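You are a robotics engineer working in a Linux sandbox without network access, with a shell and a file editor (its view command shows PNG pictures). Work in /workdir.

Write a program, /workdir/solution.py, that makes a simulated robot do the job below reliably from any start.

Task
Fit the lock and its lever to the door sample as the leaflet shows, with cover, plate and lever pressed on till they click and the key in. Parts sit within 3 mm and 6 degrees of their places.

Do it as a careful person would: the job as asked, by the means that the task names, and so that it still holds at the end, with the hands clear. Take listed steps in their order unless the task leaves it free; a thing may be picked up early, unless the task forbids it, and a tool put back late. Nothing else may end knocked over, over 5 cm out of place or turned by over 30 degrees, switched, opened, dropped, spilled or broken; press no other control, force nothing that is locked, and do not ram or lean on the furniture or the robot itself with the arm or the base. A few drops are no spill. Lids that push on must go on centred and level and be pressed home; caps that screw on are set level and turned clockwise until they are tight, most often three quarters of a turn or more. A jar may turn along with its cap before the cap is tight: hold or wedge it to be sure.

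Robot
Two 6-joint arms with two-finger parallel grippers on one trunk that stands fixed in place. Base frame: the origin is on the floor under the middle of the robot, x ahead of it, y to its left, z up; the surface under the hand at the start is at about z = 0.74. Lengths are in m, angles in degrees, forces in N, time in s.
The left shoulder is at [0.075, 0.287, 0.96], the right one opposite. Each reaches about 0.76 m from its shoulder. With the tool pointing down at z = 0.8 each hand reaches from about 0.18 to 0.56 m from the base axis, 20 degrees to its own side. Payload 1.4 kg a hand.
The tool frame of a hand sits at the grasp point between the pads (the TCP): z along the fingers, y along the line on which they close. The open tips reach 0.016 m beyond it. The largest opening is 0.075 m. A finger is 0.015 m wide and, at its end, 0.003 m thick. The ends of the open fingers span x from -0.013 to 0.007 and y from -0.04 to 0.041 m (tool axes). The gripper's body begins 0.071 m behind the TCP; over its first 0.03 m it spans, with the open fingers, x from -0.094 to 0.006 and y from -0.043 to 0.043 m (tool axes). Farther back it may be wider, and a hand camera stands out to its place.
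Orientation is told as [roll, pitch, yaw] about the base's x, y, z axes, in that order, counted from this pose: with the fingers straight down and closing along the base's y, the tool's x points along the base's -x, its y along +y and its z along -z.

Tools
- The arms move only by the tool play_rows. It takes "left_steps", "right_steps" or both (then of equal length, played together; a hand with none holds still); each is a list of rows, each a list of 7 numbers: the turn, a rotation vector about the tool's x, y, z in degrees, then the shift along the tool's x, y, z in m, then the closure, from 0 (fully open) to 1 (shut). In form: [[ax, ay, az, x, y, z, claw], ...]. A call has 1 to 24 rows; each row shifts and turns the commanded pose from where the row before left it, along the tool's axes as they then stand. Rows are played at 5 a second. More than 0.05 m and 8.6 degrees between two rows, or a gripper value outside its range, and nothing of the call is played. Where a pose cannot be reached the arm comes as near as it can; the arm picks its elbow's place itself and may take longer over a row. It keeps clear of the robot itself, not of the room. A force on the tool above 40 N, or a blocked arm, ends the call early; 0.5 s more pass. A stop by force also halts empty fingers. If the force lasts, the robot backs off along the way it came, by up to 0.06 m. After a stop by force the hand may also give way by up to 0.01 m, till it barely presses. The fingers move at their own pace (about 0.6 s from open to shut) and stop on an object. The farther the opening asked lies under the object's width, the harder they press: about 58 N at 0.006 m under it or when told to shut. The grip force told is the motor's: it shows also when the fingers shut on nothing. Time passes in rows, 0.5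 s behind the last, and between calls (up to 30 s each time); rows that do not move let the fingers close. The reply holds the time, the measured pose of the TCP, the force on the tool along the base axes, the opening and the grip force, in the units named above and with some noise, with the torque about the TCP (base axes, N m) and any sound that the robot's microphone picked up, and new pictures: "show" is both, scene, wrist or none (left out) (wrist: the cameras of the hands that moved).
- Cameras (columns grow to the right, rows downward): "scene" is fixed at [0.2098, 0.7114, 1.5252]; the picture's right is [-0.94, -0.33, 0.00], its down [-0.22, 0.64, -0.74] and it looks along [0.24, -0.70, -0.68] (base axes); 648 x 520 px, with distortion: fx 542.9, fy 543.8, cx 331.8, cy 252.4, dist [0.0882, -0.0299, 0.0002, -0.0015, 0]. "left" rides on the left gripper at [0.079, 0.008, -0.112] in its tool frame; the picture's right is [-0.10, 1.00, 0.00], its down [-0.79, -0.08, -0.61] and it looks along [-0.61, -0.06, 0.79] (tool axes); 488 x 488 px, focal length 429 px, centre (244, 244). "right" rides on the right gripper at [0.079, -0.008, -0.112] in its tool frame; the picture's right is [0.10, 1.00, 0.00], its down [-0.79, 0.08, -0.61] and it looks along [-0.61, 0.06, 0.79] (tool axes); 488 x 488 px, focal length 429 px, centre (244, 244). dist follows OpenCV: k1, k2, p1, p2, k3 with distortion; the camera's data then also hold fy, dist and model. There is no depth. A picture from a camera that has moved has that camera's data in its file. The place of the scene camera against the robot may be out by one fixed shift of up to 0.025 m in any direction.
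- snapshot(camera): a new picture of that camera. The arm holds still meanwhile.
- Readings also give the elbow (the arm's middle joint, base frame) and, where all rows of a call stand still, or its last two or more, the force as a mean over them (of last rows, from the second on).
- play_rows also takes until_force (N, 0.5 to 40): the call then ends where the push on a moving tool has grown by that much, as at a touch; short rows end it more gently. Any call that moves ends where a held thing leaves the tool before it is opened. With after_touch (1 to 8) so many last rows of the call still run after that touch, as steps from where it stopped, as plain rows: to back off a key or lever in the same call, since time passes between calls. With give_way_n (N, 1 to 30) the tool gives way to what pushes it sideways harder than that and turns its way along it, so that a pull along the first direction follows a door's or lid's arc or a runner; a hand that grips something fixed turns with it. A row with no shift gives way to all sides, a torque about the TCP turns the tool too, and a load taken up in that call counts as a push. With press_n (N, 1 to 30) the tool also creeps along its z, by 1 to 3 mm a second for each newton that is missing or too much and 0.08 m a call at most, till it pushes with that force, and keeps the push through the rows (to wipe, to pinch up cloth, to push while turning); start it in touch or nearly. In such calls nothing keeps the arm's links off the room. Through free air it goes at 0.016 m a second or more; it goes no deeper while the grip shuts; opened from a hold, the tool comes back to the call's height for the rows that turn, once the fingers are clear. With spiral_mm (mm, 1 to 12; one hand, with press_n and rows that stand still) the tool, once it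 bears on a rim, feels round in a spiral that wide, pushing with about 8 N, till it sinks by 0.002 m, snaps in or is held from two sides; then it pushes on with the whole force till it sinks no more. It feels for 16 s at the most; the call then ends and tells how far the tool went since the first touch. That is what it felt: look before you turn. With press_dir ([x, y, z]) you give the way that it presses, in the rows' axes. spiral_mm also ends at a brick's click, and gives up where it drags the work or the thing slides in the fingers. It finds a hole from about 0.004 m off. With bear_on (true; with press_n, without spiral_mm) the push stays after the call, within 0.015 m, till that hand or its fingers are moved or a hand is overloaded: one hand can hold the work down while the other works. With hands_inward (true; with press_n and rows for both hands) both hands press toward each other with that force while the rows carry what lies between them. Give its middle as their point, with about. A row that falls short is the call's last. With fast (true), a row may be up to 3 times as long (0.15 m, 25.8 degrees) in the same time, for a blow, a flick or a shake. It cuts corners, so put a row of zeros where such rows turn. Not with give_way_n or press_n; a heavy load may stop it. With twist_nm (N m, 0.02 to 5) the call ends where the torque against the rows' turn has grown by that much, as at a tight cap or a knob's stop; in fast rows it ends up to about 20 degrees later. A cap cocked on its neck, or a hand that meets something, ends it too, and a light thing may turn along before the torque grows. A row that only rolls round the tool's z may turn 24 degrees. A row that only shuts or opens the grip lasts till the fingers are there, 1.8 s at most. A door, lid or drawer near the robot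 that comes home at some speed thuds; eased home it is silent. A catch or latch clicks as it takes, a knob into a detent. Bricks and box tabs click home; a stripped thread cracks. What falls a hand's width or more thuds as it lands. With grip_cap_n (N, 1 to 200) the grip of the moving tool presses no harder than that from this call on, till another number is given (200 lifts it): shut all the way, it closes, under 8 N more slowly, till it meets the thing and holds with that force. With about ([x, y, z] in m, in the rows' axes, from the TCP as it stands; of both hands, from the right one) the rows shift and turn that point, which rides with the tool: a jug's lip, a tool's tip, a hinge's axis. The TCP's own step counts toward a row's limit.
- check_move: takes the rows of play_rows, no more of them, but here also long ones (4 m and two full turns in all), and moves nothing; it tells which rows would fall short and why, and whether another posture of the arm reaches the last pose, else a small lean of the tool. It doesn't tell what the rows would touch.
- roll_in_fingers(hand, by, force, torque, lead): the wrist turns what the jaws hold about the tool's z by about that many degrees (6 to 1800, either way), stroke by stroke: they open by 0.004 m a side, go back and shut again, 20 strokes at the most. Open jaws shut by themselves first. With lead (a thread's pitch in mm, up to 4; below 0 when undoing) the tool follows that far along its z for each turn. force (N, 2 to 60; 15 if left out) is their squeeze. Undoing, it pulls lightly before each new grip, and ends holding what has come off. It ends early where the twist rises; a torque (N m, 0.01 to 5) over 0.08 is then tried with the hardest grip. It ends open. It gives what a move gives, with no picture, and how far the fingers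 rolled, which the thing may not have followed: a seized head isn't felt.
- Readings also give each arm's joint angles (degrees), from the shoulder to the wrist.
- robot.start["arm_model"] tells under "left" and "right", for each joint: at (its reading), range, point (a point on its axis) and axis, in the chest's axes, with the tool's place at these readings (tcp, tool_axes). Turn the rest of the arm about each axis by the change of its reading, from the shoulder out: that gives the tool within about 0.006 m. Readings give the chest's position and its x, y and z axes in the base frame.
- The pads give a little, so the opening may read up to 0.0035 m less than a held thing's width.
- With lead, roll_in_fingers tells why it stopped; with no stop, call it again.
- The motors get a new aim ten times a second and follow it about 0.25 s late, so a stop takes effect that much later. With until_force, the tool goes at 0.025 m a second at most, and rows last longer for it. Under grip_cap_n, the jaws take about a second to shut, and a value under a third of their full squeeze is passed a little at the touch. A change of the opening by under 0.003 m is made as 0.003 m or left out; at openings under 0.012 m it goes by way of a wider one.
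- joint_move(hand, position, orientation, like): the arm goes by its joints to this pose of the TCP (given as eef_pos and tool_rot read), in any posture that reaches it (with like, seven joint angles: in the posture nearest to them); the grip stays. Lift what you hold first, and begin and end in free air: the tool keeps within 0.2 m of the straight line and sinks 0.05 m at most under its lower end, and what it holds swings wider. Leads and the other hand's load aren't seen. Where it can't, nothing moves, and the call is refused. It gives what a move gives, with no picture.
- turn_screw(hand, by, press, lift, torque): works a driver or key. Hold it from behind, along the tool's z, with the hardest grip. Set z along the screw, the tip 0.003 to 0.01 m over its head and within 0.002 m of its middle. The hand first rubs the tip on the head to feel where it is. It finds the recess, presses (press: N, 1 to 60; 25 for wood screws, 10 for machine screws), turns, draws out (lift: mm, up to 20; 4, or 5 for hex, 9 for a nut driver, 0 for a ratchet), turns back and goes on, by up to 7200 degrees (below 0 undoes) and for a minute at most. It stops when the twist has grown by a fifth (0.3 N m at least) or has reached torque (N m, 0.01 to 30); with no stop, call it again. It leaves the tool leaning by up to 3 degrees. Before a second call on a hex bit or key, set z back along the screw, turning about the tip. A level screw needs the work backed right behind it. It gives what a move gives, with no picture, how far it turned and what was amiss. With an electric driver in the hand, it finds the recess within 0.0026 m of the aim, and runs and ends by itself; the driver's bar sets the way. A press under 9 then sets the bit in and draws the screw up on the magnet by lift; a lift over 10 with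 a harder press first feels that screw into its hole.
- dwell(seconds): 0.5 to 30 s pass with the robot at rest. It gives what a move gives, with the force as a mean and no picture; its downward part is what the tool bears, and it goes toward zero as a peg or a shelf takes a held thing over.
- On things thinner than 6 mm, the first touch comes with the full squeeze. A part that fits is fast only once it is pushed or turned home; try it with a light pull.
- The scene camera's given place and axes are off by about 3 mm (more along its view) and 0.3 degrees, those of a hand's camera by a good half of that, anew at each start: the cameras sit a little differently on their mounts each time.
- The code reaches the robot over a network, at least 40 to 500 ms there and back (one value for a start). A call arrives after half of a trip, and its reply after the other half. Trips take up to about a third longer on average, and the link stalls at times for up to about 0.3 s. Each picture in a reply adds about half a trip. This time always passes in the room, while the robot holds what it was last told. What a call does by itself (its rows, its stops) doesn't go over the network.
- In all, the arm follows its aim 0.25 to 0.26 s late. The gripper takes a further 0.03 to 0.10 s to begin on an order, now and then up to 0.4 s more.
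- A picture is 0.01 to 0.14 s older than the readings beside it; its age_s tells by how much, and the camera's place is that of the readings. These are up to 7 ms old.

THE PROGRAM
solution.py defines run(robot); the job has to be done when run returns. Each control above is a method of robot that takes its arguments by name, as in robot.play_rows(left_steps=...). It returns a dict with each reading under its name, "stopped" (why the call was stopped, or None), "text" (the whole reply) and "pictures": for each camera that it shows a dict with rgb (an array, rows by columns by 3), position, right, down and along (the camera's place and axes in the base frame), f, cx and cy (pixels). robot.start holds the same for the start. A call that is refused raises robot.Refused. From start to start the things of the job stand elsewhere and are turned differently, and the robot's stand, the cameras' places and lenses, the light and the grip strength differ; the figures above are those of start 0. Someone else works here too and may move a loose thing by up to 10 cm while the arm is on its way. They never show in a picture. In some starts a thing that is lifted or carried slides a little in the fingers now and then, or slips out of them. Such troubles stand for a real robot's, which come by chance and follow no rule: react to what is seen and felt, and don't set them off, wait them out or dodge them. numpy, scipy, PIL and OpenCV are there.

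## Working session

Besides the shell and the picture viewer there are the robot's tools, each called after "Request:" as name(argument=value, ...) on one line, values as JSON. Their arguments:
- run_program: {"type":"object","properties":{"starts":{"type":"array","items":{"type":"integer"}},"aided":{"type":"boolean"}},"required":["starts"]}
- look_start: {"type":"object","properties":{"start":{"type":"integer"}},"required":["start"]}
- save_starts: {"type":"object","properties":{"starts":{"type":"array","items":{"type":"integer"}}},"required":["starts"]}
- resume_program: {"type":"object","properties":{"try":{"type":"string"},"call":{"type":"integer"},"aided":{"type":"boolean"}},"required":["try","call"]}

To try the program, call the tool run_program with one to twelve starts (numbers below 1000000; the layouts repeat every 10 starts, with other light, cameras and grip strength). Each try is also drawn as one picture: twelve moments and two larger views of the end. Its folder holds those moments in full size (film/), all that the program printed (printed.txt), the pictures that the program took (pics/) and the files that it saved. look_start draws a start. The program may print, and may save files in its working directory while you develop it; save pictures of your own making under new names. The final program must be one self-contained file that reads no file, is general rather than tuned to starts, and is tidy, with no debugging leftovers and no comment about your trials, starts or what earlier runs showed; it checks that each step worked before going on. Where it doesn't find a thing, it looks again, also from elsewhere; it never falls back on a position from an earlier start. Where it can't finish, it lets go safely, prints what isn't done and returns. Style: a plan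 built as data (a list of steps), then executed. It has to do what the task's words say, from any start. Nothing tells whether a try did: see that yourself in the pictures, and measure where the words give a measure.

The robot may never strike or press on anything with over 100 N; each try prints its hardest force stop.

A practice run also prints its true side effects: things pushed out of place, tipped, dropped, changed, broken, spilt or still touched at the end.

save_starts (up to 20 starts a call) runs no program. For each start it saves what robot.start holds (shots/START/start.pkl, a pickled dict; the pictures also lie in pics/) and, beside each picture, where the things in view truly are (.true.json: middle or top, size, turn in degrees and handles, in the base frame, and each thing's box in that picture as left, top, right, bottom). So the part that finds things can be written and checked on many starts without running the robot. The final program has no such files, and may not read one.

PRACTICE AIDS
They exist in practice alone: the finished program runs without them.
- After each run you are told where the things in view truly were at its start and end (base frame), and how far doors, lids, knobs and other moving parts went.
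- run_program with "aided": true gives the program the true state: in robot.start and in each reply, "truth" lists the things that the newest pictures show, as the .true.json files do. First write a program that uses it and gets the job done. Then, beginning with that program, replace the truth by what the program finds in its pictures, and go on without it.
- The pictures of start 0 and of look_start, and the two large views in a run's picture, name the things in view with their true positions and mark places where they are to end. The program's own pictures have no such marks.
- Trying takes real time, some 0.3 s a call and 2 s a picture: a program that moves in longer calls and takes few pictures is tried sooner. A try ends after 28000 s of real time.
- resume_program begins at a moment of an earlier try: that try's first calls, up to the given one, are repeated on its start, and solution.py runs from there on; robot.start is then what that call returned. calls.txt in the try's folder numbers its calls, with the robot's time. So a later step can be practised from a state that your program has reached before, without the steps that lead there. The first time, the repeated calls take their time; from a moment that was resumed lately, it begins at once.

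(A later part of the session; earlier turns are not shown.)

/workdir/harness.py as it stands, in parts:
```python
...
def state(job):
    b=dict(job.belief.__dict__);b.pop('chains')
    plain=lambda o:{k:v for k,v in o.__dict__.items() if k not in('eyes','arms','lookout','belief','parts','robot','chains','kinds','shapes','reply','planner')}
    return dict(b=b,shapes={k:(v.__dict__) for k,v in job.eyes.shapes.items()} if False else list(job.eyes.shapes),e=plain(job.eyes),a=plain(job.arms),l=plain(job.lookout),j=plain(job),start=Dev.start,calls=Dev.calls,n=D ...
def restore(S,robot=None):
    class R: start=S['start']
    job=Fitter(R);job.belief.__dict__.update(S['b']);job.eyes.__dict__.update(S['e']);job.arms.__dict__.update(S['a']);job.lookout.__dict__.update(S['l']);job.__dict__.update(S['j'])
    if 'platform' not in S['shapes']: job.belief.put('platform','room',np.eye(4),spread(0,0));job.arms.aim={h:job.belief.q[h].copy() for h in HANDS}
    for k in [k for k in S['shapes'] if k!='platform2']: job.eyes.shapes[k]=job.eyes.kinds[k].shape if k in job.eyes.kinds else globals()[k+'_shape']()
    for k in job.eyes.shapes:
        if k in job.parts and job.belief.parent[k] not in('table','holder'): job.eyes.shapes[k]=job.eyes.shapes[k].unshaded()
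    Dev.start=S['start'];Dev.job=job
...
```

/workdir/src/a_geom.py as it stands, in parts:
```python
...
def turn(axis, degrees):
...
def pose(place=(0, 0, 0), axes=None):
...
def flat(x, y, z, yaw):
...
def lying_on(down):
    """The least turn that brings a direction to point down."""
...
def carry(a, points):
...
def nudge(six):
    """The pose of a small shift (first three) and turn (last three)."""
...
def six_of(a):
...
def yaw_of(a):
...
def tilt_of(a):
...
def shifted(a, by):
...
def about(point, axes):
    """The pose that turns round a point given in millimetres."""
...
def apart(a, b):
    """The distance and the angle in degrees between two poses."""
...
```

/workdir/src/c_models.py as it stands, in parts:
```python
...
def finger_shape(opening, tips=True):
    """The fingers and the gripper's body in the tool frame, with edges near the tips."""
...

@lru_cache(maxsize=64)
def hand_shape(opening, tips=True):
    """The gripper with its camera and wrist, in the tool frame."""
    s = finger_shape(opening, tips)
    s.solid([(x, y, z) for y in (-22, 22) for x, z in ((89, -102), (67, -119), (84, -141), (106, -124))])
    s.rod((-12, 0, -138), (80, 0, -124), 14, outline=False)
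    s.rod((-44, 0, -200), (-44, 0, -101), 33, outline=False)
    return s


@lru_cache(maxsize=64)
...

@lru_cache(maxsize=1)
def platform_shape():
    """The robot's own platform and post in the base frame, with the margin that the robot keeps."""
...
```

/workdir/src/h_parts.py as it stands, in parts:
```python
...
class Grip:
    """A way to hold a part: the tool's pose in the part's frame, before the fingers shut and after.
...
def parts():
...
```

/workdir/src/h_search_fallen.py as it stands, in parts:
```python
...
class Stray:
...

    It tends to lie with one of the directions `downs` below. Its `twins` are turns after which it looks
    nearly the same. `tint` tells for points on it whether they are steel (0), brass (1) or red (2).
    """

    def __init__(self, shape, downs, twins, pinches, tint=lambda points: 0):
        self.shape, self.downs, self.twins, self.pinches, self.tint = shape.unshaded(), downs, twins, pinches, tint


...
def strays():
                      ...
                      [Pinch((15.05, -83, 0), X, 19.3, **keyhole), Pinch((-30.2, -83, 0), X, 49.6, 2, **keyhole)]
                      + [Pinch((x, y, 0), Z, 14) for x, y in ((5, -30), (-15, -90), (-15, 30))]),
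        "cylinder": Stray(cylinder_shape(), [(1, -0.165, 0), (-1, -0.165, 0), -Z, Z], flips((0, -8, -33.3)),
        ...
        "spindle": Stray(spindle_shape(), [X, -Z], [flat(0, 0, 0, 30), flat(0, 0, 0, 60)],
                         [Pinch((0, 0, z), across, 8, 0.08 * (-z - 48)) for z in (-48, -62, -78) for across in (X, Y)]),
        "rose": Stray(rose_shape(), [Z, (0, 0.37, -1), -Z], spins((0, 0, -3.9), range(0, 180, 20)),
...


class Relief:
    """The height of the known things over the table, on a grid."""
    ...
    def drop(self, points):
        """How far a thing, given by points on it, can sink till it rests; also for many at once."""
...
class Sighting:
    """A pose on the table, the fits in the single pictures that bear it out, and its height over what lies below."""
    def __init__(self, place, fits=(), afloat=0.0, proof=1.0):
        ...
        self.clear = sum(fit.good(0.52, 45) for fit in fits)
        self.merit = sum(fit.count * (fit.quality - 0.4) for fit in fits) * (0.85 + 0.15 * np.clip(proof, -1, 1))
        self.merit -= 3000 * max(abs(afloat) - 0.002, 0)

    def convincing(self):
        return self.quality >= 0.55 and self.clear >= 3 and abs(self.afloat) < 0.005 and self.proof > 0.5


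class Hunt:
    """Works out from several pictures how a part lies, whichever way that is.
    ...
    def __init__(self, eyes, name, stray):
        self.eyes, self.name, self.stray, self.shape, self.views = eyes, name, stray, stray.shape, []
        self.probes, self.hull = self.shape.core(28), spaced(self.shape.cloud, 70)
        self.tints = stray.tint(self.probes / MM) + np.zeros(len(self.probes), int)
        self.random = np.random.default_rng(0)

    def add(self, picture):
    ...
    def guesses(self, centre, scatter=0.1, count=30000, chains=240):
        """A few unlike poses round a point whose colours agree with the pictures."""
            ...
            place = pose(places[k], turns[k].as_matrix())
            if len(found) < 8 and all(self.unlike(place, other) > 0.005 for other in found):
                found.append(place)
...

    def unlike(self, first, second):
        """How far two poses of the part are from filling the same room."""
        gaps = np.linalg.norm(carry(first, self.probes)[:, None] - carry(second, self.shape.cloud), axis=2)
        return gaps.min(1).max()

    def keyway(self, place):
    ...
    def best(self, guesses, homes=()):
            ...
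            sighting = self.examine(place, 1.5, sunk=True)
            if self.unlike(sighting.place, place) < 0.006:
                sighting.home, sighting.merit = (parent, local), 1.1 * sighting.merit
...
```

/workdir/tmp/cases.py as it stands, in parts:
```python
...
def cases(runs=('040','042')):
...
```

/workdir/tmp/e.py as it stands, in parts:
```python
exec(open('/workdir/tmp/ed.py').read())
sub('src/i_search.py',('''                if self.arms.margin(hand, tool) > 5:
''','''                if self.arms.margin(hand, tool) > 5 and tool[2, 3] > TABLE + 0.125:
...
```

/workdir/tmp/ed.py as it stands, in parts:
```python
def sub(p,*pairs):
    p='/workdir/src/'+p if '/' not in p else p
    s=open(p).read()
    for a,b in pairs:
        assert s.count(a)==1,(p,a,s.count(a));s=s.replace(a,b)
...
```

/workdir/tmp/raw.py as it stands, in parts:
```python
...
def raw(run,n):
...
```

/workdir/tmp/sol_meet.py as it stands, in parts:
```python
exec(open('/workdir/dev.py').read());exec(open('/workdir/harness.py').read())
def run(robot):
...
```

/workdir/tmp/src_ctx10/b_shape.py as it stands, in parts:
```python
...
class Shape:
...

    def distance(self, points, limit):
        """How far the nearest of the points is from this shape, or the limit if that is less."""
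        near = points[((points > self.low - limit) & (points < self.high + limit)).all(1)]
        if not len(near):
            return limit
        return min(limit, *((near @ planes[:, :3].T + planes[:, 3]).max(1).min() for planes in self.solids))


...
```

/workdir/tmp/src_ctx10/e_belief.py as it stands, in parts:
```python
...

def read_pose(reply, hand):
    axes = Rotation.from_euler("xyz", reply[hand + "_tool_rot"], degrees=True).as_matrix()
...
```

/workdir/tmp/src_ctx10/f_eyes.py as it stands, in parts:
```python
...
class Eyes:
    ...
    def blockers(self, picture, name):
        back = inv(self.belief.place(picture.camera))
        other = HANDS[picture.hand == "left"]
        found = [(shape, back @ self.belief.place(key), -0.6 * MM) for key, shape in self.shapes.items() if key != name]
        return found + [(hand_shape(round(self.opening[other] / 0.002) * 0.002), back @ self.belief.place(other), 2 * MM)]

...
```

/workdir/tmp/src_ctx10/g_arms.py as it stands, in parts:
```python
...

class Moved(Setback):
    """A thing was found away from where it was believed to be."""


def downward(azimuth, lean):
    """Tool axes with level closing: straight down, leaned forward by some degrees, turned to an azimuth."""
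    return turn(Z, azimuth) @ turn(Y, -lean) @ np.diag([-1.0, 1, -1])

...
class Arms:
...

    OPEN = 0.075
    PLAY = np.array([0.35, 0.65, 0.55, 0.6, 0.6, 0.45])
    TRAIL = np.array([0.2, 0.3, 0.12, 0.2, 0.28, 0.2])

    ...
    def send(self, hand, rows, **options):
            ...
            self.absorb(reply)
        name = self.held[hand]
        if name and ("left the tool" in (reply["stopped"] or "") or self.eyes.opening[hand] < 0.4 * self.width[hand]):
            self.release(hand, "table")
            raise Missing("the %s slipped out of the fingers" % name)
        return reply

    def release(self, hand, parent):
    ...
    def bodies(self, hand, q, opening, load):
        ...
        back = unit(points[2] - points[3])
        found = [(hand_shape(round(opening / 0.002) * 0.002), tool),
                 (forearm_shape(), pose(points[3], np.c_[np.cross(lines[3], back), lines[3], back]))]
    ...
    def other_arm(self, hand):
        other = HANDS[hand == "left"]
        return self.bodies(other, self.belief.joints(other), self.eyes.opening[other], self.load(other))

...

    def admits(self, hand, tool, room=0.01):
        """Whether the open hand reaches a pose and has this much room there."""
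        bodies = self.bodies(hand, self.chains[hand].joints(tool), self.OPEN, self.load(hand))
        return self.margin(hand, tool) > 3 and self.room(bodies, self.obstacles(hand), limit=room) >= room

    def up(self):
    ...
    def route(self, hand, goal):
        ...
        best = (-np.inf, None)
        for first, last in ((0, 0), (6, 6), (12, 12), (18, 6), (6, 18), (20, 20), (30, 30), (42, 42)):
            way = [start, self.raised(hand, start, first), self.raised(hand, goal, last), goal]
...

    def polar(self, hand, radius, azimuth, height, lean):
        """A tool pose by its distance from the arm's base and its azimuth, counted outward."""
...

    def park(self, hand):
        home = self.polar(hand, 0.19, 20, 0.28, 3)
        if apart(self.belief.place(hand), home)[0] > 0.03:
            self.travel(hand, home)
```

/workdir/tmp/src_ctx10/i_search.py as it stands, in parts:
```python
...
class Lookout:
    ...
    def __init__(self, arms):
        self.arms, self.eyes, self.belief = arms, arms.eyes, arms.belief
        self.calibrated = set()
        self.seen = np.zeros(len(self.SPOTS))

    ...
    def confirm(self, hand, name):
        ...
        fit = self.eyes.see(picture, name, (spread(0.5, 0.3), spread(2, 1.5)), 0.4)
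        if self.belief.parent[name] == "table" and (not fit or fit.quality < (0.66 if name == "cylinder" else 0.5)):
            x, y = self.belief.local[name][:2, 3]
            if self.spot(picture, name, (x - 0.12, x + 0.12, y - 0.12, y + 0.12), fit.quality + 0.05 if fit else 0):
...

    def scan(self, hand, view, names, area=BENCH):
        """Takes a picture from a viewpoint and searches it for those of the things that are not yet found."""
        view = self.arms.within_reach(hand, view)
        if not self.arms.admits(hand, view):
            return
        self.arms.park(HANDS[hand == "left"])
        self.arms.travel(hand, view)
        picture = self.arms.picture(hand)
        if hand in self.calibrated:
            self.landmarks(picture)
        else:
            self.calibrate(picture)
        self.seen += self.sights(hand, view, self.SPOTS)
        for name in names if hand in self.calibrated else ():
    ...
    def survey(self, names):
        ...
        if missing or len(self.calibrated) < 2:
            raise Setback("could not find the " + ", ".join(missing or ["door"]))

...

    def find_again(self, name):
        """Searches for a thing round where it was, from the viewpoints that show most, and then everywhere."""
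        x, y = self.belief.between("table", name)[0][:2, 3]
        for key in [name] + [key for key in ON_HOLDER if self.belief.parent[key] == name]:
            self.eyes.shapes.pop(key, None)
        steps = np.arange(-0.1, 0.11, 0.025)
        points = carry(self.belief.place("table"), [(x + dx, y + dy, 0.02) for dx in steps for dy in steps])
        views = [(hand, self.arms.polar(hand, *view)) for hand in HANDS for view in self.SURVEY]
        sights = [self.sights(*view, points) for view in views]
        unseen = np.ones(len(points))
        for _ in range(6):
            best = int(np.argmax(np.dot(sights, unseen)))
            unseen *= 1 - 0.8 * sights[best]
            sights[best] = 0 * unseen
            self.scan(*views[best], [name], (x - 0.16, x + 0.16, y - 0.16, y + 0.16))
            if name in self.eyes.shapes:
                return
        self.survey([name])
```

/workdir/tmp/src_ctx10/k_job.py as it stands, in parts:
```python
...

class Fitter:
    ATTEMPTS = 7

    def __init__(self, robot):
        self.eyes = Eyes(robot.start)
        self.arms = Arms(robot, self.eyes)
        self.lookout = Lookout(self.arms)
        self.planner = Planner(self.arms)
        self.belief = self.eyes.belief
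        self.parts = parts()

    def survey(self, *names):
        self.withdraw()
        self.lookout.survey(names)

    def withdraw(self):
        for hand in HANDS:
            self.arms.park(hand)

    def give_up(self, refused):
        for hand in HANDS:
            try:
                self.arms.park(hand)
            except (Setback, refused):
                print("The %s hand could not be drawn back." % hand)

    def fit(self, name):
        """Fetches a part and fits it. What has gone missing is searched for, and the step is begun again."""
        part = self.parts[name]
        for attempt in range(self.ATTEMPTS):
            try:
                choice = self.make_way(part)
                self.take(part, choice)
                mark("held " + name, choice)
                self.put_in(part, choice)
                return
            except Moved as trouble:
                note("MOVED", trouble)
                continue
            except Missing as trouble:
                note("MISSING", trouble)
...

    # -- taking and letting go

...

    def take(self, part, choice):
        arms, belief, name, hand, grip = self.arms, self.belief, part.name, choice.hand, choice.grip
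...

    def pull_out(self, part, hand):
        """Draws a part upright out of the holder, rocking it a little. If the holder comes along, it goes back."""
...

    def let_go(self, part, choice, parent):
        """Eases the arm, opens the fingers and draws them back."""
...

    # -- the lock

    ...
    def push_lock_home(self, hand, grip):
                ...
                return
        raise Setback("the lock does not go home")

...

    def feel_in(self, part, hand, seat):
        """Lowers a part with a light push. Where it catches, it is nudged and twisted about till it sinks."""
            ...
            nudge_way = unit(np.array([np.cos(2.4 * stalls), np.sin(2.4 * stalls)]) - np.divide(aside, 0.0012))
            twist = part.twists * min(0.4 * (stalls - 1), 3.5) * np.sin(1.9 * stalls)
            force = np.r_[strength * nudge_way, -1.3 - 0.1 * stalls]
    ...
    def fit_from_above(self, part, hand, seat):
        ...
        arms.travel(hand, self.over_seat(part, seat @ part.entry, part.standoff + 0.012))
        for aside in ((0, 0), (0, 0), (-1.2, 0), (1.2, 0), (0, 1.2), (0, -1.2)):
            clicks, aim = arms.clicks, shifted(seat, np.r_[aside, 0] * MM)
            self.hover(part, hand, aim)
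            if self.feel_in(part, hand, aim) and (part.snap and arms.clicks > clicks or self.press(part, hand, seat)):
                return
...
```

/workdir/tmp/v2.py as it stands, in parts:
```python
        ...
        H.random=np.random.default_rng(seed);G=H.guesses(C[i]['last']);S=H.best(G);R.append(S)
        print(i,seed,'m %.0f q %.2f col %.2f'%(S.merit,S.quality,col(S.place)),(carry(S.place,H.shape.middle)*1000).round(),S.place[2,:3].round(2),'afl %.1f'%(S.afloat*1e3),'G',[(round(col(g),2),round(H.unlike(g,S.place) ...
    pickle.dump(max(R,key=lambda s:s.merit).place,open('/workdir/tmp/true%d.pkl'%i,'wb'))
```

```bash
cd /workdir && cat > tmp/e1.py <<'E'
exec(open('/workdir/tmp/ed.py').read())
sub('h_search_fallen.py',('''    nearly the same. `tint` tells for points on it whether they are steel (0), brass (1) or red (2).
    """

    def __init__(self, shape, downs, twins, pinches, tint=lambda points: 0):
        self.shape, self.downs, self.twins, self.pinches, self.tint = shape.unshaded(), downs, twins, pinches, tint
''','''    nearly the same. `tint` tells for its `probes` whether they are steel (0), brass (1) or red (2).
    """

    def __init__(self, shape, downs, twins, pinches, tint=lambda points: 0, probes=None):
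        self.shape, self.downs, self.twins, self.pinches = shape.unshaded(), downs, twins, pinches
        self.probes = np.array(probes) * MM if probes else shape.core(28)
        self.tints = tint(self.probes / MM) + np.zeros(len(self.probes), int)
'''),('''for x, y in ((5, -30), (-15, -90), (-15, 30))]),''','''for x, y in ((5, -30), (-15, -90), (-15, 30))],
                      probes=list(product(np.linspace(-47, 20, 4), np.linspace(-107, 47, 7), [0]))),'''),
('''        self.probes, self.hull = self.shape.core(28), spaced(self.shape.cloud, 70)
        self.tints = stray.tint(self.probes / MM) + np.zeros(len(self.probes), int)
''','''        self.probes, self.tints, self.hull = stray.probes, stray.tints, spaced(self.shape.cloud, 70)
'''))
E
python tmp/e1.py; sed -i 's/round(col(g),2)/round(float(col(g)),2)/' tmp/v2.py
export OMP_NUM_THREADS=1; (python tmp/v2.py 7 10 12 > tmp/h0.txt 2>&1 &  python tmp/v2.py 15 21 22 > tmp/h1.txt 2>&1; wait); cat tmp/h0.txt tmp/h1.txt
```

```text
7 0 m 369 q 0.68 col 0.86 [467. 132.  33.] [-0.05  0.    1.  ] afl 1.0 G [(1.08, 16), (1.03, 23), (1.01, 21), (1.01, 19), (1.01, 18)]
7 1 m 369 q 0.69 col 0.86 [467. 132.  33.] [-0.05  0.    1.  ] afl 0.9 G [(1.06, 15), (1.03, 24), (1.03, 20), (1.02, 18), (1.01, 24)]
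7 2 m 368 q 0.68 col 0.86 [467. 132.  33.] [-0.05  0.    1.  ] afl 0.9 G [(1.1, 18), (1.09, 16), (1.06, 20), (1.04, 19), (1.04, 24)]
7 3 m 368 q 0.68 col 0.86 [467. 132.  33.] [-0.05  0.    1.  ] afl 1.0 G [(1.08, 16), (1.05, 24), (1.04, 20), (1.01, 18), (0.99, 16)]
10 0 m 387 q 0.74 col 1.01 [548. 208.  22.] [-0.1  -0.13 -0.99] afl 0.0 G [(1.21, 21), (1.21, 21), (1.21, 22), (1.21, 21), (1.21, 21)]
10 1 m 387 q 0.74 col 1.01 [548. 208.  22.] [-0.1  -0.13 -0.99] afl 0.0 G [(1.21, 21), (1.2, 22), (1.19, 22), (1.18, 21), (1.18, 20)]
10 2 m 388 q 0.74 col 1.01 [548. 208.  22.] [-0.1  -0.13 -0.99] afl 0.0 G [(1.21, 21), (1.2, 21), (1.2, 22), (1.19, 21), (1.18, 21)]
10 3 m 388 q 0.75 col 1.01 [548. 208.  22.] [-0.1  -0.13 -0.99] afl 0.0 G [(1.21, 21), (1.2, 21), (1.2, 20), (1.2, 21), (1.2, 22)]
12 0 m 501 q 0.71 col 1.17 [538. 200.  33.] [-0.05 -0.    1.  ] afl 0.7 G [(1.38, 25), (1.38, 19), (1.37, 16), (1.37, 15), (1.37, 22)]
12 1 m 501 q 0.71 col 1.17 [538. 200.  33.] [-0.05 -0.    1.  ] afl 0.7 G [(1.39, 16), (1.37, 24), (1.37, 17), (1.36, 22), (1.36, 17)]
12 2 m 501 q 0.71 col 1.17 [538. 200.  33.] [-0.05 -0.    1.  ] afl 0.7 G [(1.4, 15), (1.38, 19), (1.37, 20), (1.37, 23), (1.37, 22)]
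12 3 m 501 q 0.71 col 1.17 [538. 200.  33.] [-0.05 -0.    1.  ] afl 0.7 G [(1.39, 16), (1.38, 15), (1.38, 15), (1.37, 19), (1.37, 18)]
15 0 m 9 q 0.45 col 1.44 [721. 229.  30.] [0.49 0.16 0.86] afl -14.0 G [(1.8, 27), (1.77, 23), (1.77, 23), (1.76, 21), (1.75, 20)]
15 1 m -74 q 0.39 col 1.74 [716. 250.  21.] [ 0.48 -0.17 -0.86] afl -23.4 G [(1.78, 19), (1.78, 19), (1.77, 18), (1.77, 19), (1.76, 22)]
15 2 m -81 q 0.41 col 1.56 [735. 260.  26.] [ 0.4  -0.31 -0.86] afl -32.6 G [(1.78, 23), (1.76, 27), (1.76, 20), (1.76, 28), (1.73, 33)]
15 3 m 58 q 0.48 col 1.71 [726. 236.  22.] [ 0.34 -0.12 -0.93] afl -13.1 G [(1.78, 32), (1.76, 18), (1.74, 38), (1.74, 21), (1.74, 23)]
21 0 m 266 q 0.64 col 1.22 [615. 263.   9.] [-0.06 -0.   -1.  ] afl -0.8 G [(1.49, 23), (1.49, 22), (1.49, 23), (1.49, 22), (1.49, 23)]
21 1 m 267 q 0.64 col 1.22 [615. 263.   9.] [-0.06 -0.   -1.  ] afl -0.8 G [(1.49, 22), (1.49, 22), (1.49, 22), (1.49, 23), (1.49, 22)]
21 2 m 265 q 0.64 col 1.22 [615. 263.   9.] [-0.06 -0.   -1.  ] afl -0.9 G [(1.49, 22), (1.49, 23), (1.49, 21), (1.49, 21), (1.49, 22)]
21 3 m 267 q 0.64 col 1.22 [615. 263.   9.] [-0.06 -0.   -1.  ] afl -0.9 G [(1.49, 22), (1.49, 22), (1.49, 23), (1.49, 21), (1.49, 22)]
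22 0 m 324 q 0.67 col 0.98 [550. 237.  16.] [-0.08 -0.07 -0.99] afl -0.5 G [(1.14, 20), (1.14, 21), (1.14, 21), (1.14, 21), (1.14, 20)]
22 1 m 329 q 0.67 col 1.00 [550. 237.  16.] [-0.08 -0.07 -0.99] afl -0.2 G [(1.14, 20), (1.14, 20), (1.14, 20), (1.14, 20), (1.14, 21)]
22 2 m 334 q 0.67 col 1.00 [550. 237.  16.] [-0.08 -0.07 -0.99] afl -0.2 G [(1.15, 20), (1.14, 19), (1.14, 21), (1.14, 21), (1.14, 21)]
22 3 m 322 q 0.67 col 0.99 [550. 237.  16.] [-0.08 -0.07 -0.99] afl -0.3 G [(1.15, 21), (1.14, 21), (1.14, 21), (1.14, 20), (1.14, 20)]
```

```bash
cd /workdir && cat > tmp/e1.py <<'E'
exec(open('/workdir/tmp/ed.py').read())
sub('h_search_fallen.py',('''        gaps = np.linalg.norm(carry(first, self.probes)[:, None] - carry(second, self.shape.cloud), axis=2)
        return gaps.min(1).max()
''','''        return self.shape.distances(carry(inv(second) @ first, self.probes)).max()
'''),('self.unlike(place, other) > 0.005','self.unlike(place, other) > 0.002'),('self.unlike(sighting.place, place) < 0.006','self.unlike(sighting.place, place) < 0.002'))
sub('b_shape.py',('''    def distance(self, points, limit):''','''    def distances(self, points):
        return np.min([(points @ planes[:, :3].T + planes[:, 3]).max(1) for planes in self.solids], 0)

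    def distance(self, points, limit):'''),('''        if not len(near):
            return limit
        return min(limit, *((near @ planes[:, :3].T + planes[:, 3]).max(1).min() for planes in self.solids))
''','''        return min(limit, self.distances(near).min()) if len(near) else limit
'''))
E
python tmp/e1.py
export OMP_NUM_THREADS=1; (python tmp/v2.py 7 10  > tmp/h0.txt 2>&1 &  python tmp/v2.py 15 21 > tmp/h1.txt 2>&1; wait); cat tmp/h0.txt tmp/h1.txt;  (python tmp/hunt.py $(seq 0 13) > tmp/h0.txt 2>&1 &  python tmp/hunt.py $(seq 14 26) > tmp/h1.txt 2>&1; wait); cat tmp/h0.txt tmp/h1.txt
```

```text
7 0 m 370 q 0.69 col 0.86 [467. 132.  33.] [-0.05  0.    1.  ] afl 1.0 G [(1.08, 3), (1.03, 9), (1.01, 5), (1.0, 6), (1.0, 12)]
7 1 m 369 q 0.68 col 0.86 [467. 132.  33.] [-0.05  0.    1.  ] afl 1.0 G [(1.06, 0), (1.03, 15), (1.03, 2), (1.01, 12), (1.0, 21)]
7 2 m 369 q 0.69 col 0.86 [467. 132.  33.] [-0.05  0.    1.  ] afl 1.0 G [(1.1, 1), (1.04, 15), (1.0, 12), (0.99, -2), (0.98, 16)]
7 3 m 368 q 0.68 col 0.86 [467. 132.  33.] [-0.05  0.    1.  ] afl 1.0 G [(1.08, 1), (1.05, 11), (0.99, 0), (0.99, 24), (0.97, 4)]
10 0 m 387 q 0.74 col 1.01 [548. 208.  22.] [-0.1  -0.13 -0.99] afl 0.0 G [(1.21, 5), (1.16, 1), (1.14, 9), (1.08, 16), (1.06, 5)]
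10 1 m 382 q 0.74 col 1.01 [548. 208.  22.] [-0.1  -0.13 -0.99] afl 0.0 G [(1.21, 6), (1.16, 1), (1.15, 3), (1.13, 10), (1.09, 15)]
10 2 m 387 q 0.74 col 1.01 [548. 208.  22.] [-0.1  -0.13 -0.99] afl 0.0 G [(1.21, 2), (1.14, 12), (1.12, 0), (1.11, 6), (1.09, 15)]
10 3 m 371 q 0.73 col 1.01 [548. 207.  22.] [-0.1  -0.13 -0.99] afl -0.0 G [(1.21, 2), (1.16, 0), (1.14, 12), (1.12, 9), (1.07, 18)]
15 0 m 9 q 0.45 col 1.44 [721. 229.  30.] [0.49 0.16 0.86] afl -14.0 G [(1.8, 26), (1.77, 12), (1.75, 2), (1.75, 18), (1.75, 14)]
15 1 m 12 q 0.44 col 1.52 [732. 251.  26.] [0.5  0.08 0.86] afl -8.7 G [(1.78, 41), (1.78, 25), (1.77, 25), (1.75, 11), (1.75, 33)]
15 2 m -81 q 0.41 col 1.56 [735. 260.  26.] [ 0.4  -0.31 -0.86] afl -32.6 G [(1.78, 14), (1.76, 25), (1.76, 12), (1.76, 27), (1.73, 33)]
15 3 m 52 q 0.46 col 1.37 [714. 233.  35.] [ 0.5  -0.05  0.86] afl 2.9 G [(1.78, 40), (1.76, 40), (1.74, 6), (1.74, 30), (1.73, 34)]
21 0 m 264 q 0.64 col 1.22 [615. 263.   9.] [-0.06 -0.   -1.  ] afl -0.9 G [(1.49, 3), (1.47, 2), (1.43, 4), (1.39, 6), (1.34, 9)]
21 1 m 267 q 0.64 col 1.22 [615. 263.   9.] [-0.06 -0.   -1.  ] afl -0.8 G [(1.49, 1), (1.46, 4), (1.41, 9), (1.36, 4), (1.35, 6)]
21 2 m 265 q 0.64 col 1.22 [615. 263.   9.] [-0.06 -0.   -1.  ] afl -0.8 G [(1.49, 2), (1.47, 2), (1.4, 6), (1.38, 3), (1.37, 4)]
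21 3 m 265 q 0.64 col 1.22 [615. 263.   9.] [-0.06 -0.   -1.  ] afl -0.9 G [(1.49, 1), (1.47, 0), (1.43, 7), (1.41, 9), (1.4, 4)]
0 cover 1+2s [412. 181.   4.] up [-0. -0.  1.] afl 0.4 m 175 q 0.76 clear 4/4 proof 1.0 True
1 key 1+1s [ 502. -395.   17.] up [-0.85 -0.01 -0.52] afl 0.6 m 220 q 0.73 clear 4/4 proof 1.0 True
2 cylinder 1+3s [ 244. -193.    6.] up [0.98 0.18 0.  ] afl -1.1 m 70 q 0.63 clear 3/4 proof -0.8 False
3 lever 1+2s [ 592. -388.   26.] up [-0.3  -0.94  0.14] afl -0.1 m 232 q 0.74 clear 4/4 proof 1.0 True
4 cylinder 1+3s [ 259. -209.    8.] up [ 0.99  0.16 -0.01] afl -0.0 m 161 q 0.75 clear 4/4 proof 0.2 False
5 rose 1+6s [ 454. -285.    9.] up [-0.    0.01 -1.  ] afl 0.8 m 148 q 0.75 clear 3/4 proof 1.0 True
6 cylinder 1+3s [ 700. -546.    8.] up [-0.99  0.16  0.  ] afl 1.1 m 248 q 0.76 clear 4/4 proof 1.8 True
7 lock 1+3s [467. 132.  33.] up [-0.05  0.    1.  ] afl 1.0 m 370 q 0.69 clear 4/4 proof 1.0 True
8 spindle 1+2s [ 684. -120.   33.] up [-0.6  -0.6   0.52] afl 5.2 m 55 q 0.62 clear 1/4 proof 1.0 False
9 cover 1+2s [460. 196.   5.] up [-0.01 -0.    1.  ] afl 0.5 m 170 q 0.78 clear 4/4 proof 1.0 True
10 lock 1+3s [548. 208.  22.] up [-0.1  -0.13 -0.99] afl 0.0 m 387 q 0.74 clear 4/4 proof 1.0 True
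11 plate 1+8s [382. 222.   3.] up [0. 0. 1.] afl -1.1 m 279 q 0.84 clear 4/4 proof 1.0 True
12 lock 1+3s [538. 200.  33.] up [-0.05 -0.    1.  ] afl 0.7 m 502 q 0.71 clear 4/4 proof 1.0 True
13 key 1+1s [ 576. -431.   33.] up [-1.  0. -0.] afl 0.2 m 166 q 0.68 clear 4/4 proof 1.0 True
14 cylinder 1+2s [ 387. -387.   33.] up [ 0. -0.  1.] afl -0.6 m 188 q 0.64 clear 4/4 proof 2.8 True
15 lock 1+3s [721. 229.  30.] up [0.49 0.16 0.86] afl -14.0 m 9 q 0.45 clear 1/4 proof 1.0 False
16 spindle 1+2s [ 422. -278.    3.] up [-1.  0. -0.] afl -0.6 m 160 q 0.72 clear 4/4 proof 1.0 True
17 cylinder 1+3s [ 586. -256.    7.] up [ 0.98  0.19 -0.01] afl -0.3 m 141 q 0.66 clear 4/4 proof 0.9 True
18 plate 1+8s [400. -28.   4.] up [0. 0. 1.] afl 0.3 m 203 q 0.71 clear 4/4 proof 1.0 True
19 rose 1+6s [ 518. -201.   76.] up [-0.   -0.41  0.91] afl -0.3 m 144 q 0.75 clear 4/4 proof 1.0 True
20 cover 1+1s [427. -54.   5.] up [0.   0.01 1.  ] afl 0.3 m 186 q 0.74 clear 4/4 proof 1.0 True
21 lock 1+3s [615. 263.   9.] up [-0.06 -0.   -1.  ] afl -0.9 m 264 q 0.64 clear 4/4 proof 1.0 True
22 lock 1+4s [550. 237.  16.] up [-0.08 -0.07 -0.99] afl -0.3 m 330 q 0.67 clear 5/5 proof 1.0 True
23 cylinder 1+3s [ 637. -355.   33.] up [-0. -0.  1.] afl -1.4 m 226 q 0.64 clear 4/5 proof 2.0 True
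24 lever 1+2s [ 716. -361.    9.] up [0.   1.   0.01] afl -1.2 m 169 q 0.59 clear 4/5 proof 1.0 True
25 plate 1+9s [321.  62.   4.] up [ 0.01 -0.    1.  ] afl -0.5 m 297 q 0.77 clear 5/5 proof 1.0 True
26 lock 1+4s [427. 206.  31.] up [-0.01  0.    1.  ] afl -0.1 m 530 q 0.75 clear 5/5 proof 1.0 True
```

```bash
cd /workdir && cat > tmp/e1.py <<'E'
exec(open('/workdir/tmp/ed.py').read())
sub('h_search_fallen.py',('(0.85 + 0.15 * np.clip(proof, -1, 1))','(0.7 + 0.3 * np.clip(proof, -1, 1))'),
('''    nearly the same. `tint` tells for its `probes` whether they are steel (0), brass (1) or red (2).
    """

    def __init__(self, shape, downs, twins, pinches, tint=lambda points: 0, probes=None):
        self.shape, self.downs, self.twins, self.pinches = shape.unshaded(), downs, twins, pinches
''','''    nearly the same, and after a `reversal` it is the same. `tint` tells for its `probes` whether they
    are steel (0), brass (1) or red (2).
    """

    def __init__(self, shape, downs, twins, pinches, tint=lambda points: 0, probes=None, reversal=np.eye(4)):
        self.shape, self.downs, self.twins, self.pinches, self.reversal = shape.unshaded(), downs, twins, pinches, reversal
'''),
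('''for z in (-48, -62, -78) for across in (X, Y)]),''','''for z in (-48, -62, -78) for across in (X, Y)],
                         reversal=about((0, 0, -46), turn(X, 180))),'''),
('''    def convincing(self):''','''    def promising(self):
        return self.merit > 15 and self.quality > 0.44

    def convincing(self):'''))
sub('e_belief.py',('''def read_pose(reply, hand):''','''def partner(hand):
    return HANDS[hand == "left"]


def read_pose(reply, hand):'''))
sub('f_eyes.py',('''        back = inv(self.belief.place(picture.camera))
        other = HANDS[picture.hand == "left"]
''','''        back, other = inv(self.belief.place(picture.camera)), partner(picture.hand)
'''),('hand_shape(round(self.opening[other] / 0.002) * 0.002)','hand_shape(self.opening[other])'))
sub('c_models.py',('''@lru_cache(maxsize=64)
def hand_shape(opening, tips=True):
    """The gripper with its camera and wrist, in the tool frame."""
    s = finger_shape(opening, tips)
''','''def hand_shape(opening, tips=True):
    """The gripper with its camera and wrist, in the tool frame."""
    return built_hand(round(opening / MM), tips)


@lru_cache(maxsize=None)
def built_hand(opening_mm, tips):
    s = finger_shape(opening_mm * MM, tips)
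'''),('''@lru_cache(maxsize=64)
def forearm_shape''','''@lru_cache(maxsize=1)
def forearm_shape'''))
sub('g_arms.py',('''class Moved(Setback):
    """A thing was found away from where it was believed to be."""
''','''class Moved(Setback):
    """A thing was found away from where it was believed to be."""


class Hopeless(Setback):
    """Beginning the step again would not help."""
'''),
('''        name = self.held[hand]
        if name and ("left the tool" in (reply["stopped"] or "") or self.eyes.opening[hand] < 0.4 * self.width[hand]):
            self.release(hand, "table")
            raise Missing("the %s slipped out of the fingers" % name)
        return reply
''','''        for holder, name in self.held.items():
            if name and ("left the tool" in (reply["stopped"] or "") or self.eyes.opening[holder] < 0.4 * self.width[holder]):
                self.release(holder, "table")
                raise Setback("the %s slipped out of the fingers" % name)
        return reply
'''),
('hand_shape(round(opening / 0.002) * 0.002), tool','hand_shape(opening), tool'),
('''        other = HANDS[hand == "left"]
''','''        other = partner(hand)
'''),
('''    def admits(self, hand, tool, room=0.01):
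        """Whether the open hand reaches a pose and has this much room there."""
        bodies = self.bodies(hand, self.chains[hand].joints(tool), self.OPEN, self.load(hand))
        return self.margin(hand, tool) > 3 and self.room(bodies, self.obstacles(hand), limit=room) >= room
''','''    def admits(self, hand, tool, room=0.01, also=()):
        """Whether the open hand reaches a pose and has this much room there."""
        bodies = self.bodies(hand, self.chains[hand].joints(tool), self.OPEN, self.load(hand))
        return self.margin(hand, tool) > 3 and self.room(bodies, [*self.obstacles(hand), *also], limit=room) >= room
'''),
('((0, 0), (6, 6), (12, 12), (18, 6)','((0, 0), (3, 3), (6, 6), (9, 9), (12, 12), (18, 6)'),
('''    def polar(self''','''    def draw_back(self, hand, length):
        self.reach(hand, self.within_reach(hand, self.belief.place(hand) @ pose(-length * Z)), 0.008)

    def polar(self'''),
('''    def park(self, hand):
        home = self.polar(hand, 0.19, 20, 0.28, 3)
        if apart(self.belief.place(hand), home)[0] > 0.03:
            self.travel(hand, home)
''','''    def parked(self, hand):
        return apart(self.belief.place(hand), self.polar(hand, *self.HOME))[0] < 0.03

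    def park(self, hand):
        if not self.parked(hand):
            self.travel(hand, self.polar(hand, *self.HOME))
'''),('''    OPEN = 0.075
''','''    OPEN = 0.075
    HOME = (0.19, 20, 0.28, 3)
'''))
s=open('/workdir/src/i_search.py').read()
s=s[:s.index('    def find_again')]+'''    def find_again(self, name):
        """Searches round its old place for a thing that may have been set elsewhere. Tells whether it was found."""
        x, y = self.belief.between("table", name)[0][:2, 3]
        for key in [name] + [key for key in ON_HOLDER if self.belief.parent[key] == name]:
            self.eyes.shapes.pop(key, None)
        for hand, view in islice(self.viewpoints(np.array([x, y, TABLE + 0.02]), 0.07), 5):
            self.scan(hand, view, [name], (x - 0.16, x + 0.16, y - 0.16, y + 0.16))
            if name in self.eyes.shapes:
                return True
        return False

    def hunt(self, name, stray, homes):
        """Searches for a part that may lie anyhow: round where it was, at what looks like it, and ever farther off."""
        table = self.belief.place("table")
        last = target = carry(self.belief.between("table", name)[0], stray.shape.middle) * (1, 1, 0) + 0.02 * Z
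        self.eyes.shapes.pop(name, None)
        self.belief.loosen("holder", spread((1.5, 1.5, 0), (0, 0, 1)))
        hunt, views = Hunt(self.eyes, name, stray), self.viewpoints(carry(table, target), 0.05)
        seen, leads, kept = np.zeros(len(self.SPOTS)), [], []
        for count in [3] + [2] * 15:
            for hand, view in islice(views, count):
                picture = self.view_from(hand, view)
                if "rest" in self.eyes.shapes:
                    self.eyes.see(picture, "rest", (spread(0.5, 0.3), spread((8, 8, 0.1), (0.1, 0.1, 5))), 0.58, 80)
                hunt.add(picture)
                seen += self.sights(hand, view, self.SPOTS)
            sighting = hunt.best(hunt.guesses(target) + kept, homes) if hunt.views else Sighting(np.eye(4))
            middle = carry(sighting.place, stray.shape.middle)
            note("HUNT", name, middle / MM, sighting.place[2, :3] * 10, "merit %.0f q %.2f clear %d afloat %.1f proof %.1f" % (sighting.merit, sighting.quality, sighting.clear, sighting.afloat / MM, sighting.proof), sighting.home and sighting.home[0])
            if sighting.convincing():
                return self.enter(name, stray, sighting)
            if sighting.promising() and sum(np.linalg.norm(middle - lead) < 0.03 for lead in leads) < 3:
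                leads.append(middle)
                aim, kept = middle, [sighting.place]
            else:
                least = np.argmin(seen + 4 * np.linalg.norm(self.SPOTS[:, :2] - last[:2], axis=1))
                seen[least] += 0.5
                aim, kept = carry(inv(table), self.SPOTS[least]), []
            if np.linalg.norm(aim - target) > 0.03:
                target, views = aim, self.viewpoints(carry(table, aim), 0.02 if kept else 0.06)
        raise Hopeless("the %s is lost" % name)

    def enter(self, name, stray, sighting):
        """Takes a sighting into the belief. A rest that the part would lie in must have been knocked away."""
        place = shifted(sighting.place, -sighting.afloat * Z)
        if place[:3, 2] @ (0.3, 0, 1) < 0:
            place = place @ stray.reversal
        self.eyes.add(name, stray.shape, *(sighting.home or ("table", place)), spread(1.5, 2))
        self.strayed.add(name)
        if "rest" in self.eyes.shapes and gap(stray.shape, place, self.eyes.shapes["rest"], self.belief.local["rest"]) < -0.004:
            del self.eyes.shapes["rest"]
'''
open('/workdir/src/i_search.py','w').write(s)
sub('i_search.py',('''        self.calibrated = set()
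''','''        self.calibrated, self.strayed = set(), set()
'''),
('''        if self.belief.parent[name] == "table" and (not fit or fit.quality < (0.66 if name == "cylinder" else 0.5)):
''','''        doubtful = not fit or fit.quality < (0.66 if name == "cylinder" else 0.5)
        if doubtful and self.belief.parent[name] == "table" and name not in self.strayed:
'''),
('''    def scan(self, hand, view, names, area=BENCH):
        """Takes a picture from a viewpoint and searches it for those of the things that are not yet found."""
        view = self.arms.within_reach(hand, view)
        if not self.arms.admits(hand, view):
            return
        self.arms.park(HANDS[hand == "left"])
        self.arms.travel(hand, view)
        picture = self.arms.picture(hand)
        if hand in self.calibrated:
            self.landmarks(picture)
        else:
            self.calibrate(picture)
        self.seen''','''    def view_from(self, hand, view):
        self.arms.park(partner(hand))
        self.arms.claw[hand] = 0.0
        self.arms.travel(hand, view)
        picture = self.arms.picture(hand)
        if hand in self.calibrated:
            self.landmarks(picture)
        else:
            self.calibrate(picture)
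        return picture

    def scan(self, hand, view, names, area=BENCH):
        """Takes a picture from a viewpoint and searches it for those of the things that are not yet found."""
        view = self.arms.within_reach(hand, view)
        if not self.arms.admits(hand, view):
            return
        picture = self.view_from(hand, view)
        self.seen'''),('''raise Setback("could not find the "''','''raise Hopeless("could not find the "'''))
E
python tmp/e1.py && cat > src/j_plan.py <<'E'


# ---------------------------------------------------------------- choosing hands and grips

class Choice:
    """A hand, a grip and the pose that the part is to be brought to."""

    def __init__(self, cost, hand, grip, goal=None):
        self.cost, self.hand, self.grip, self.goal = cost, hand, grip, goal


def cheapest_first(choices):
    return sorted((choice for choice in choices if choice.cost < np.inf), key=lambda choice: choice.cost)


class Planner:
    SPOTS = list(product(np.arange(0.28, 0.47, 0.045), np.arange(-0.3, 0.31, 0.06)))
    MEETINGS = np.array(list(product((0.35, 0.42), (-0.07, 0, 0.07), (TABLE + 0.13, TABLE + 0.2))))

    def __init__(self, arms):
        self.arms, self.eyes, self.belief = arms, arms.eyes, arms.belief
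        self.random = np.random.default_rng(0)

    def placed(self, names):
        return [(self.eyes.shapes[name], self.belief.place(name)) for name in names]

    def loose(self):
        """The small parts that stand on the table."""
        return [name for name in ("cylinder", "plate", "cover") if name in self.eyes.shapes and self.belief.parent[name] == "table"]

    def fitted(self):
        return [name for name in ("door", "cylinder", "rose", "cover", "plate") if name == "door" or self.belief.parent[name] == "door"]

    def beneath(self, part, place):
        """The stands, and the things that a part at this place rests on or against."""
        shape = self.eyes.shapes[part.name]
        return [name for name, other in self.eyes.shapes.items() if name != part.name
                and (name in ("holder", "rest") or gap(shape, place, other, self.belief.place(name), 0.003) < 0.003)]

    def pick_poses(self, hand, part, grip, place):
        """The tool's poses for taking a part that stands at a place: coming near, holding, lifted."""
        tool = place @ grip.tool
        near = self.arms.within_reach(hand, shifted(tool, -0.032 * place[:3, :3] @ grip.way))
        return [near, tool, shifted(tool, (part.lift + 0.008) * Z)]

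    def seat_poses(self, part, grip, seat):
        """The tool's poses for fitting a part: before its seat and in it."""
        door = self.belief.place("door")
        return [door @ shifted(seat, -part.standoff * part.way) @ part.entry @ grip.shut,
                door @ shifted(seat, -0.03 * part.way[0] * part.way) @ grip.shut]

    def strain(self, hand, poses):
        """A cost for nearing the joints' limits, without bound beyond them."""
        margin = self.arms.margin(hand, np.array(poses)).min(0)
        return np.where(margin < 3, np.inf, 30 / np.maximum(margin, 3))

    def bodies(self, hand, part, grip, tool):
        """The gripper, the forearm and the part at a pose of the tool."""
        load = self.eyes.shapes[part.name], inv(grip.tool)
        return self.arms.bodies(hand, self.arms.chains[hand].joints(tool), grip.opening, load)

    def crowding(self, hand, part, grip, poses, support, without=()):
        """A cost for coming near other things, without bound at a touch. The fingertips may near the support."""
        arms, others = self.arms, (part.name, *support, *without)
        obstacles, supports = arms.obstacles(hand, others), self.placed(support)
        loose = self.placed(name for name in self.loose() if name not in others)
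        least, tips = 0.015, 0.0005
        for tool in poses:
            gripper, forearm, load = self.bodies(hand, part, grip, tool)
            least = arms.room([(hand_shape(grip.opening, False), tool), forearm], supports, limit=least - 0.002) + 0.002
            least = arms.room([gripper, forearm], obstacles, False, least)
            least = arms.room([load], loose, False, least)
            tips = arms.room([gripper], supports, limit=0.0005) if tips > 0 else tips
            if least < 0.004 or tips < -0.0025:
                return np.inf
        return 0.05 / least + 2000 * (0.0005 - tips)

    def seatings(self, hand, part, grips):
        """For each of these grips, the choices of a seat that the hand reaches."""
        seats = [part.seat @ flat(0, 0, 0, spin) for spin in part.turns]
        for grip in grips:
            poses = np.array([self.seat_poses(part, grip, seat) for seat in seats]).transpose(1, 0, 2, 3)
            yield from cheapest_first(Choice(grip.cost + cost, hand, grip, seat)
                                      for cost, seat in zip(self.strain(hand, poses), seats))[:3]

    def clear_at_seat(self, part, choice, without=()):
        poses = self.seat_poses(part, choice.grip, choice.goal)
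        return self.crowding(choice.hand, part, choice.grip, poses, self.fitted(), without)

    def choose(self, part, place, without=()):
        """The best way to bring a part from a place straight to its seat, or None."""
        options, support = [], self.beneath(part, place)
        for hand, grip in product(HANDS, part.grips if tilt_of(place) < 30 else ()):
            if self.strain(hand, [place @ grip.tool]) < np.inf:
                cost = self.strain(hand, self.pick_poses(hand, part, grip, place))
                options += [Choice(option.cost + cost, hand, grip, option.goal) for option in self.seatings(hand, part, [grip])]
        best = Choice(np.inf, None, None)
        for option in cheapest_first(options):
            if option.cost + 6.5 >= best.cost:
                break
            hand, grip = option.hand, option.grip
            option.cost += self.crowding(hand, part, grip, self.pick_poses(hand, part, grip, place), support, without)
            if option.cost < best.cost:
                option.cost += self.clear_at_seat(part, option, without)
            best = min(best, option, key=lambda choice: choice.cost)
        return best if best.hand else None

    def swept(self, part, choice):
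        """The shapes of arm and part at the poses that a choice leads through."""
        hand, grip = choice.hand, choice.grip
        poses = self.pick_poses(hand, part, grip, self.belief.place(part.name)) + self.seat_poses(part, grip, choice.goal)
        return [body for tool in poses for body in self.bodies(hand, part, grip, tool)]

    def pickings(self, hand, part, grips, most):
        """The cheapest of these grips with which a hand can take the part where it is."""
        place, found = self.belief.place(part.name), []
        support = self.beneath(part, place)
        for choice in cheapest_first(Choice(grip.cost + self.strain(hand, self.pick_poses(hand, part, grip, place)), hand, grip)
                                     for grip in grips if self.strain(hand, [place @ grip.tool]) < np.inf):
            choice.cost += self.crowding(hand, part, choice.grip, self.pick_poses(hand, part, choice.grip, place), support)
            found = cheapest_first(found + [choice])
            if len(found) == most:
                break
        return found

    def fittings(self, hand, part, most):
        """The cheapest grips with which a hand can fit the part, each with its seat."""
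        found = []
        for choice in cheapest_first(self.seatings(hand, part, part.grips)):
            if len(found) < most and all(choice.grip is not other.grip for other in found):
                choice.cost += self.clear_at_seat(part, choice)
                found = cheapest_first(found + [choice])
        return found

    def detour(self, part, avoid=()):
        """The best way to stand a part on a free spot of the table from which it can be fitted, or None."""
        place, table = self.belief.place(part.name), self.belief.place("table")
        firsts = [choice for hand in HANDS if tilt_of(place) < 30 for choice in self.pickings(hand, part, part.grips, 16)]
        seconds = [choice for hand in HANDS for choice in self.fittings(hand, part, 4)]
        shape, resting = self.eyes.shapes[part.name], self.eyes.kinds[part.name].resting
        obstacles = self.arms.obstacles(None, [part.name]) + list(avoid)
        options = []
        for x, y in self.SPOTS if firsts and seconds else ():
            room = self.arms.room([(shape, table @ flat(x, y, 0, 0) @ resting)], obstacles, False, 0.07)
            goals = np.array([flat(x, y, 0, yaw) @ resting for yaw in range(0, 360, 20)])
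            there, onward = (np.array([choice.cost + self.strain(choice.hand, [table @ goals @ choice.grip.tool])
                                       for choice in group]) for group in (firsts, seconds))
            for goal, first, cost in zip(goals, there.argmin(0), there.min(0) + onward.min(0)) if room > 0.035 else ():
                cost += 0.2 / room + 5 * apart(table @ goal, place)[0]
                options.append(Choice(cost, firsts[first].hand, firsts[first].grip, goal))
        found = []
        for option in cheapest_first(options)[:60]:
            if len(found) < 5 and all(apart(option.goal, other.goal)[0] > 0.01 for other in found):
                poses = self.pick_poses(option.hand, part, option.grip, table @ option.goal)
                option.cost += self.strain(option.hand, poses) + self.crowding(option.hand, part, option.grip, poses, ())
                onward = option.cost < np.inf and self.choose(part, table @ option.goal)
                if onward:
                    option.cost += onward.cost
                    found.append(option)
        return min(found, key=lambda option: option.cost, default=None)

    # -- passing a part from hand to hand

    def hindrance(self, part, first, second, taker):
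        """A cost for how a hand with the first grip is in the way of one that takes the second, and in its sight."""
        least = 0.015
        for back, other_back, opening in ((0, 0, first.opening), (0, 0.015, first.width), (0, 0.03, first.width),
                                          (0.015, 0, first.opening), (0.03, 0, first.opening)):
            least = gap(hand_shape(opening), shifted(first.tool, -back * first.way),
                        hand_shape(second.opening), shifted(second.tool, -other_back * second.way), least)
            if least < 0.005:
                return np.inf
        giver, eye = inv(first.tool), (second.tool @ self.belief.local[taker + " camera"])[:3, 3]
        points = self.eyes.shapes[part.name].seen_from(eye)[:, :3]
        return 0.06 / least + 20 * hand_shape(first.width).hides(carry(giver, points), carry(giver, eye)).mean()

    def meeting(self, part, first, second):
        """The cost and the pose of the part at which the hands of two choices best meet."""
        arms, shape = self.arms, self.eyes.shapes[part.name]
        places = np.tile(np.eye(4), (15000, 1, 1))
        places[:, :3, :3] = Rotation.from_quat(self.random.normal(size=(len(places), 4))).as_matrix()
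        places[:, :3, 3] = self.random.choice(self.MEETINGS, len(places)) - places[:, :3, :3] @ shape.middle
        tools = {choice: [choice.grip.tool, shifted(choice.grip.tool, -0.035 * choice.grip.way) @ pose(-0.06 * Z)]
                 for choice in (first, second)}
        costs = sum(2 * self.strain(choice.hand, [places @ tool for tool in tools[choice]]) for choice in tools)
        costs += 20 * ((places @ np.r_[shape.middle, 1])[:, 2] - TABLE) + 0.7 * part.weight * (1 - places[:, 2, 2] ** 2)
        obstacles = arms.obstacles(None, [part.name])
        for k in [k for k in np.argsort(costs)[:40] if costs[k] < np.inf]:
            giver, taker = ([body for tool in tools[choice] for body in self.bodies(choice.hand, part, choice.grip, places[k] @ tool)]
                            for choice in tools)
            room = min(arms.room(giver[:2] + giver[2:5], obstacles), arms.room(taker[:2] + taker[3:5], obstacles),
                       arms.room(giver[1:2], taker[:3], False), arms.room(taker[1:2], giver[:3], False))
            if room > 0.025:
                return costs[k], places[k]
        return np.inf, None

    def relay(self, part, firsts):
        """The best of some ways to hold a part for the other hand, with that hand's way to fit it; or None."""
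        seconds = {hand: self.fittings(hand, part, 45) for hand in {partner(first.hand) for first in firsts}}
        pairs = sorted(((first.cost + second.cost, first, second) for first in firsts for second in seconds[partner(first.hand)]),
                       key=lambda pair: pair[0])
        best, tries = (np.inf, None), 0
        for cost, first, second in pairs:
            if cost + 10 > best[0] or tries > 60:
                break
            cost += self.hindrance(part, first.grip, second.grip, second.hand)
            if cost + 6 < best[0]:
                tries += 1
                more, place = self.meeting(part, first, second)
                if cost + more < best[0]:
                    best = cost + more, (Choice(cost + more, first.hand, first.grip, place), second)
        return best[1]

    def spare_pickings(self, part, stray):
        """The ways to pick up a part that lies anyhow."""
        place, relief = self.belief.between("table", part.name)[0], Relief(self.eyes, [part.name])
        grips = [grip for pinch in stray.pinches for grip in pinch.grips(place, relief)
                 if gap(hand_shape(grip.opening, False), grip.tool, stray.shape, np.eye(4)) > 0.001]
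        return [choice for hand in HANDS for choice in self.pickings(hand, part, grips, 40)]

    def resting_place(self, part, stray, hand, grip):
        """Where on the table a hand can best lay down what it holds, or None."""
        arms, table, options = self.arms, self.belief.place("table"), []
        if part.name == "lock" and "rest" in self.eyes.shapes:
            options.append(Choice(-20, hand, grip, self.belief.local["rest"]))
        for down in [-Z, *stray.downs]:
            lying = pose(axes=lying_on(down).as_matrix()) @ pose(-stray.shape.middle)
            low = carry(lying, stray.shape.cloud)[:, 2].min()
            fall = max(low - carry(lying @ grip.tool, hand_shape(grip.opening).cloud)[:, 2].min(), 0)
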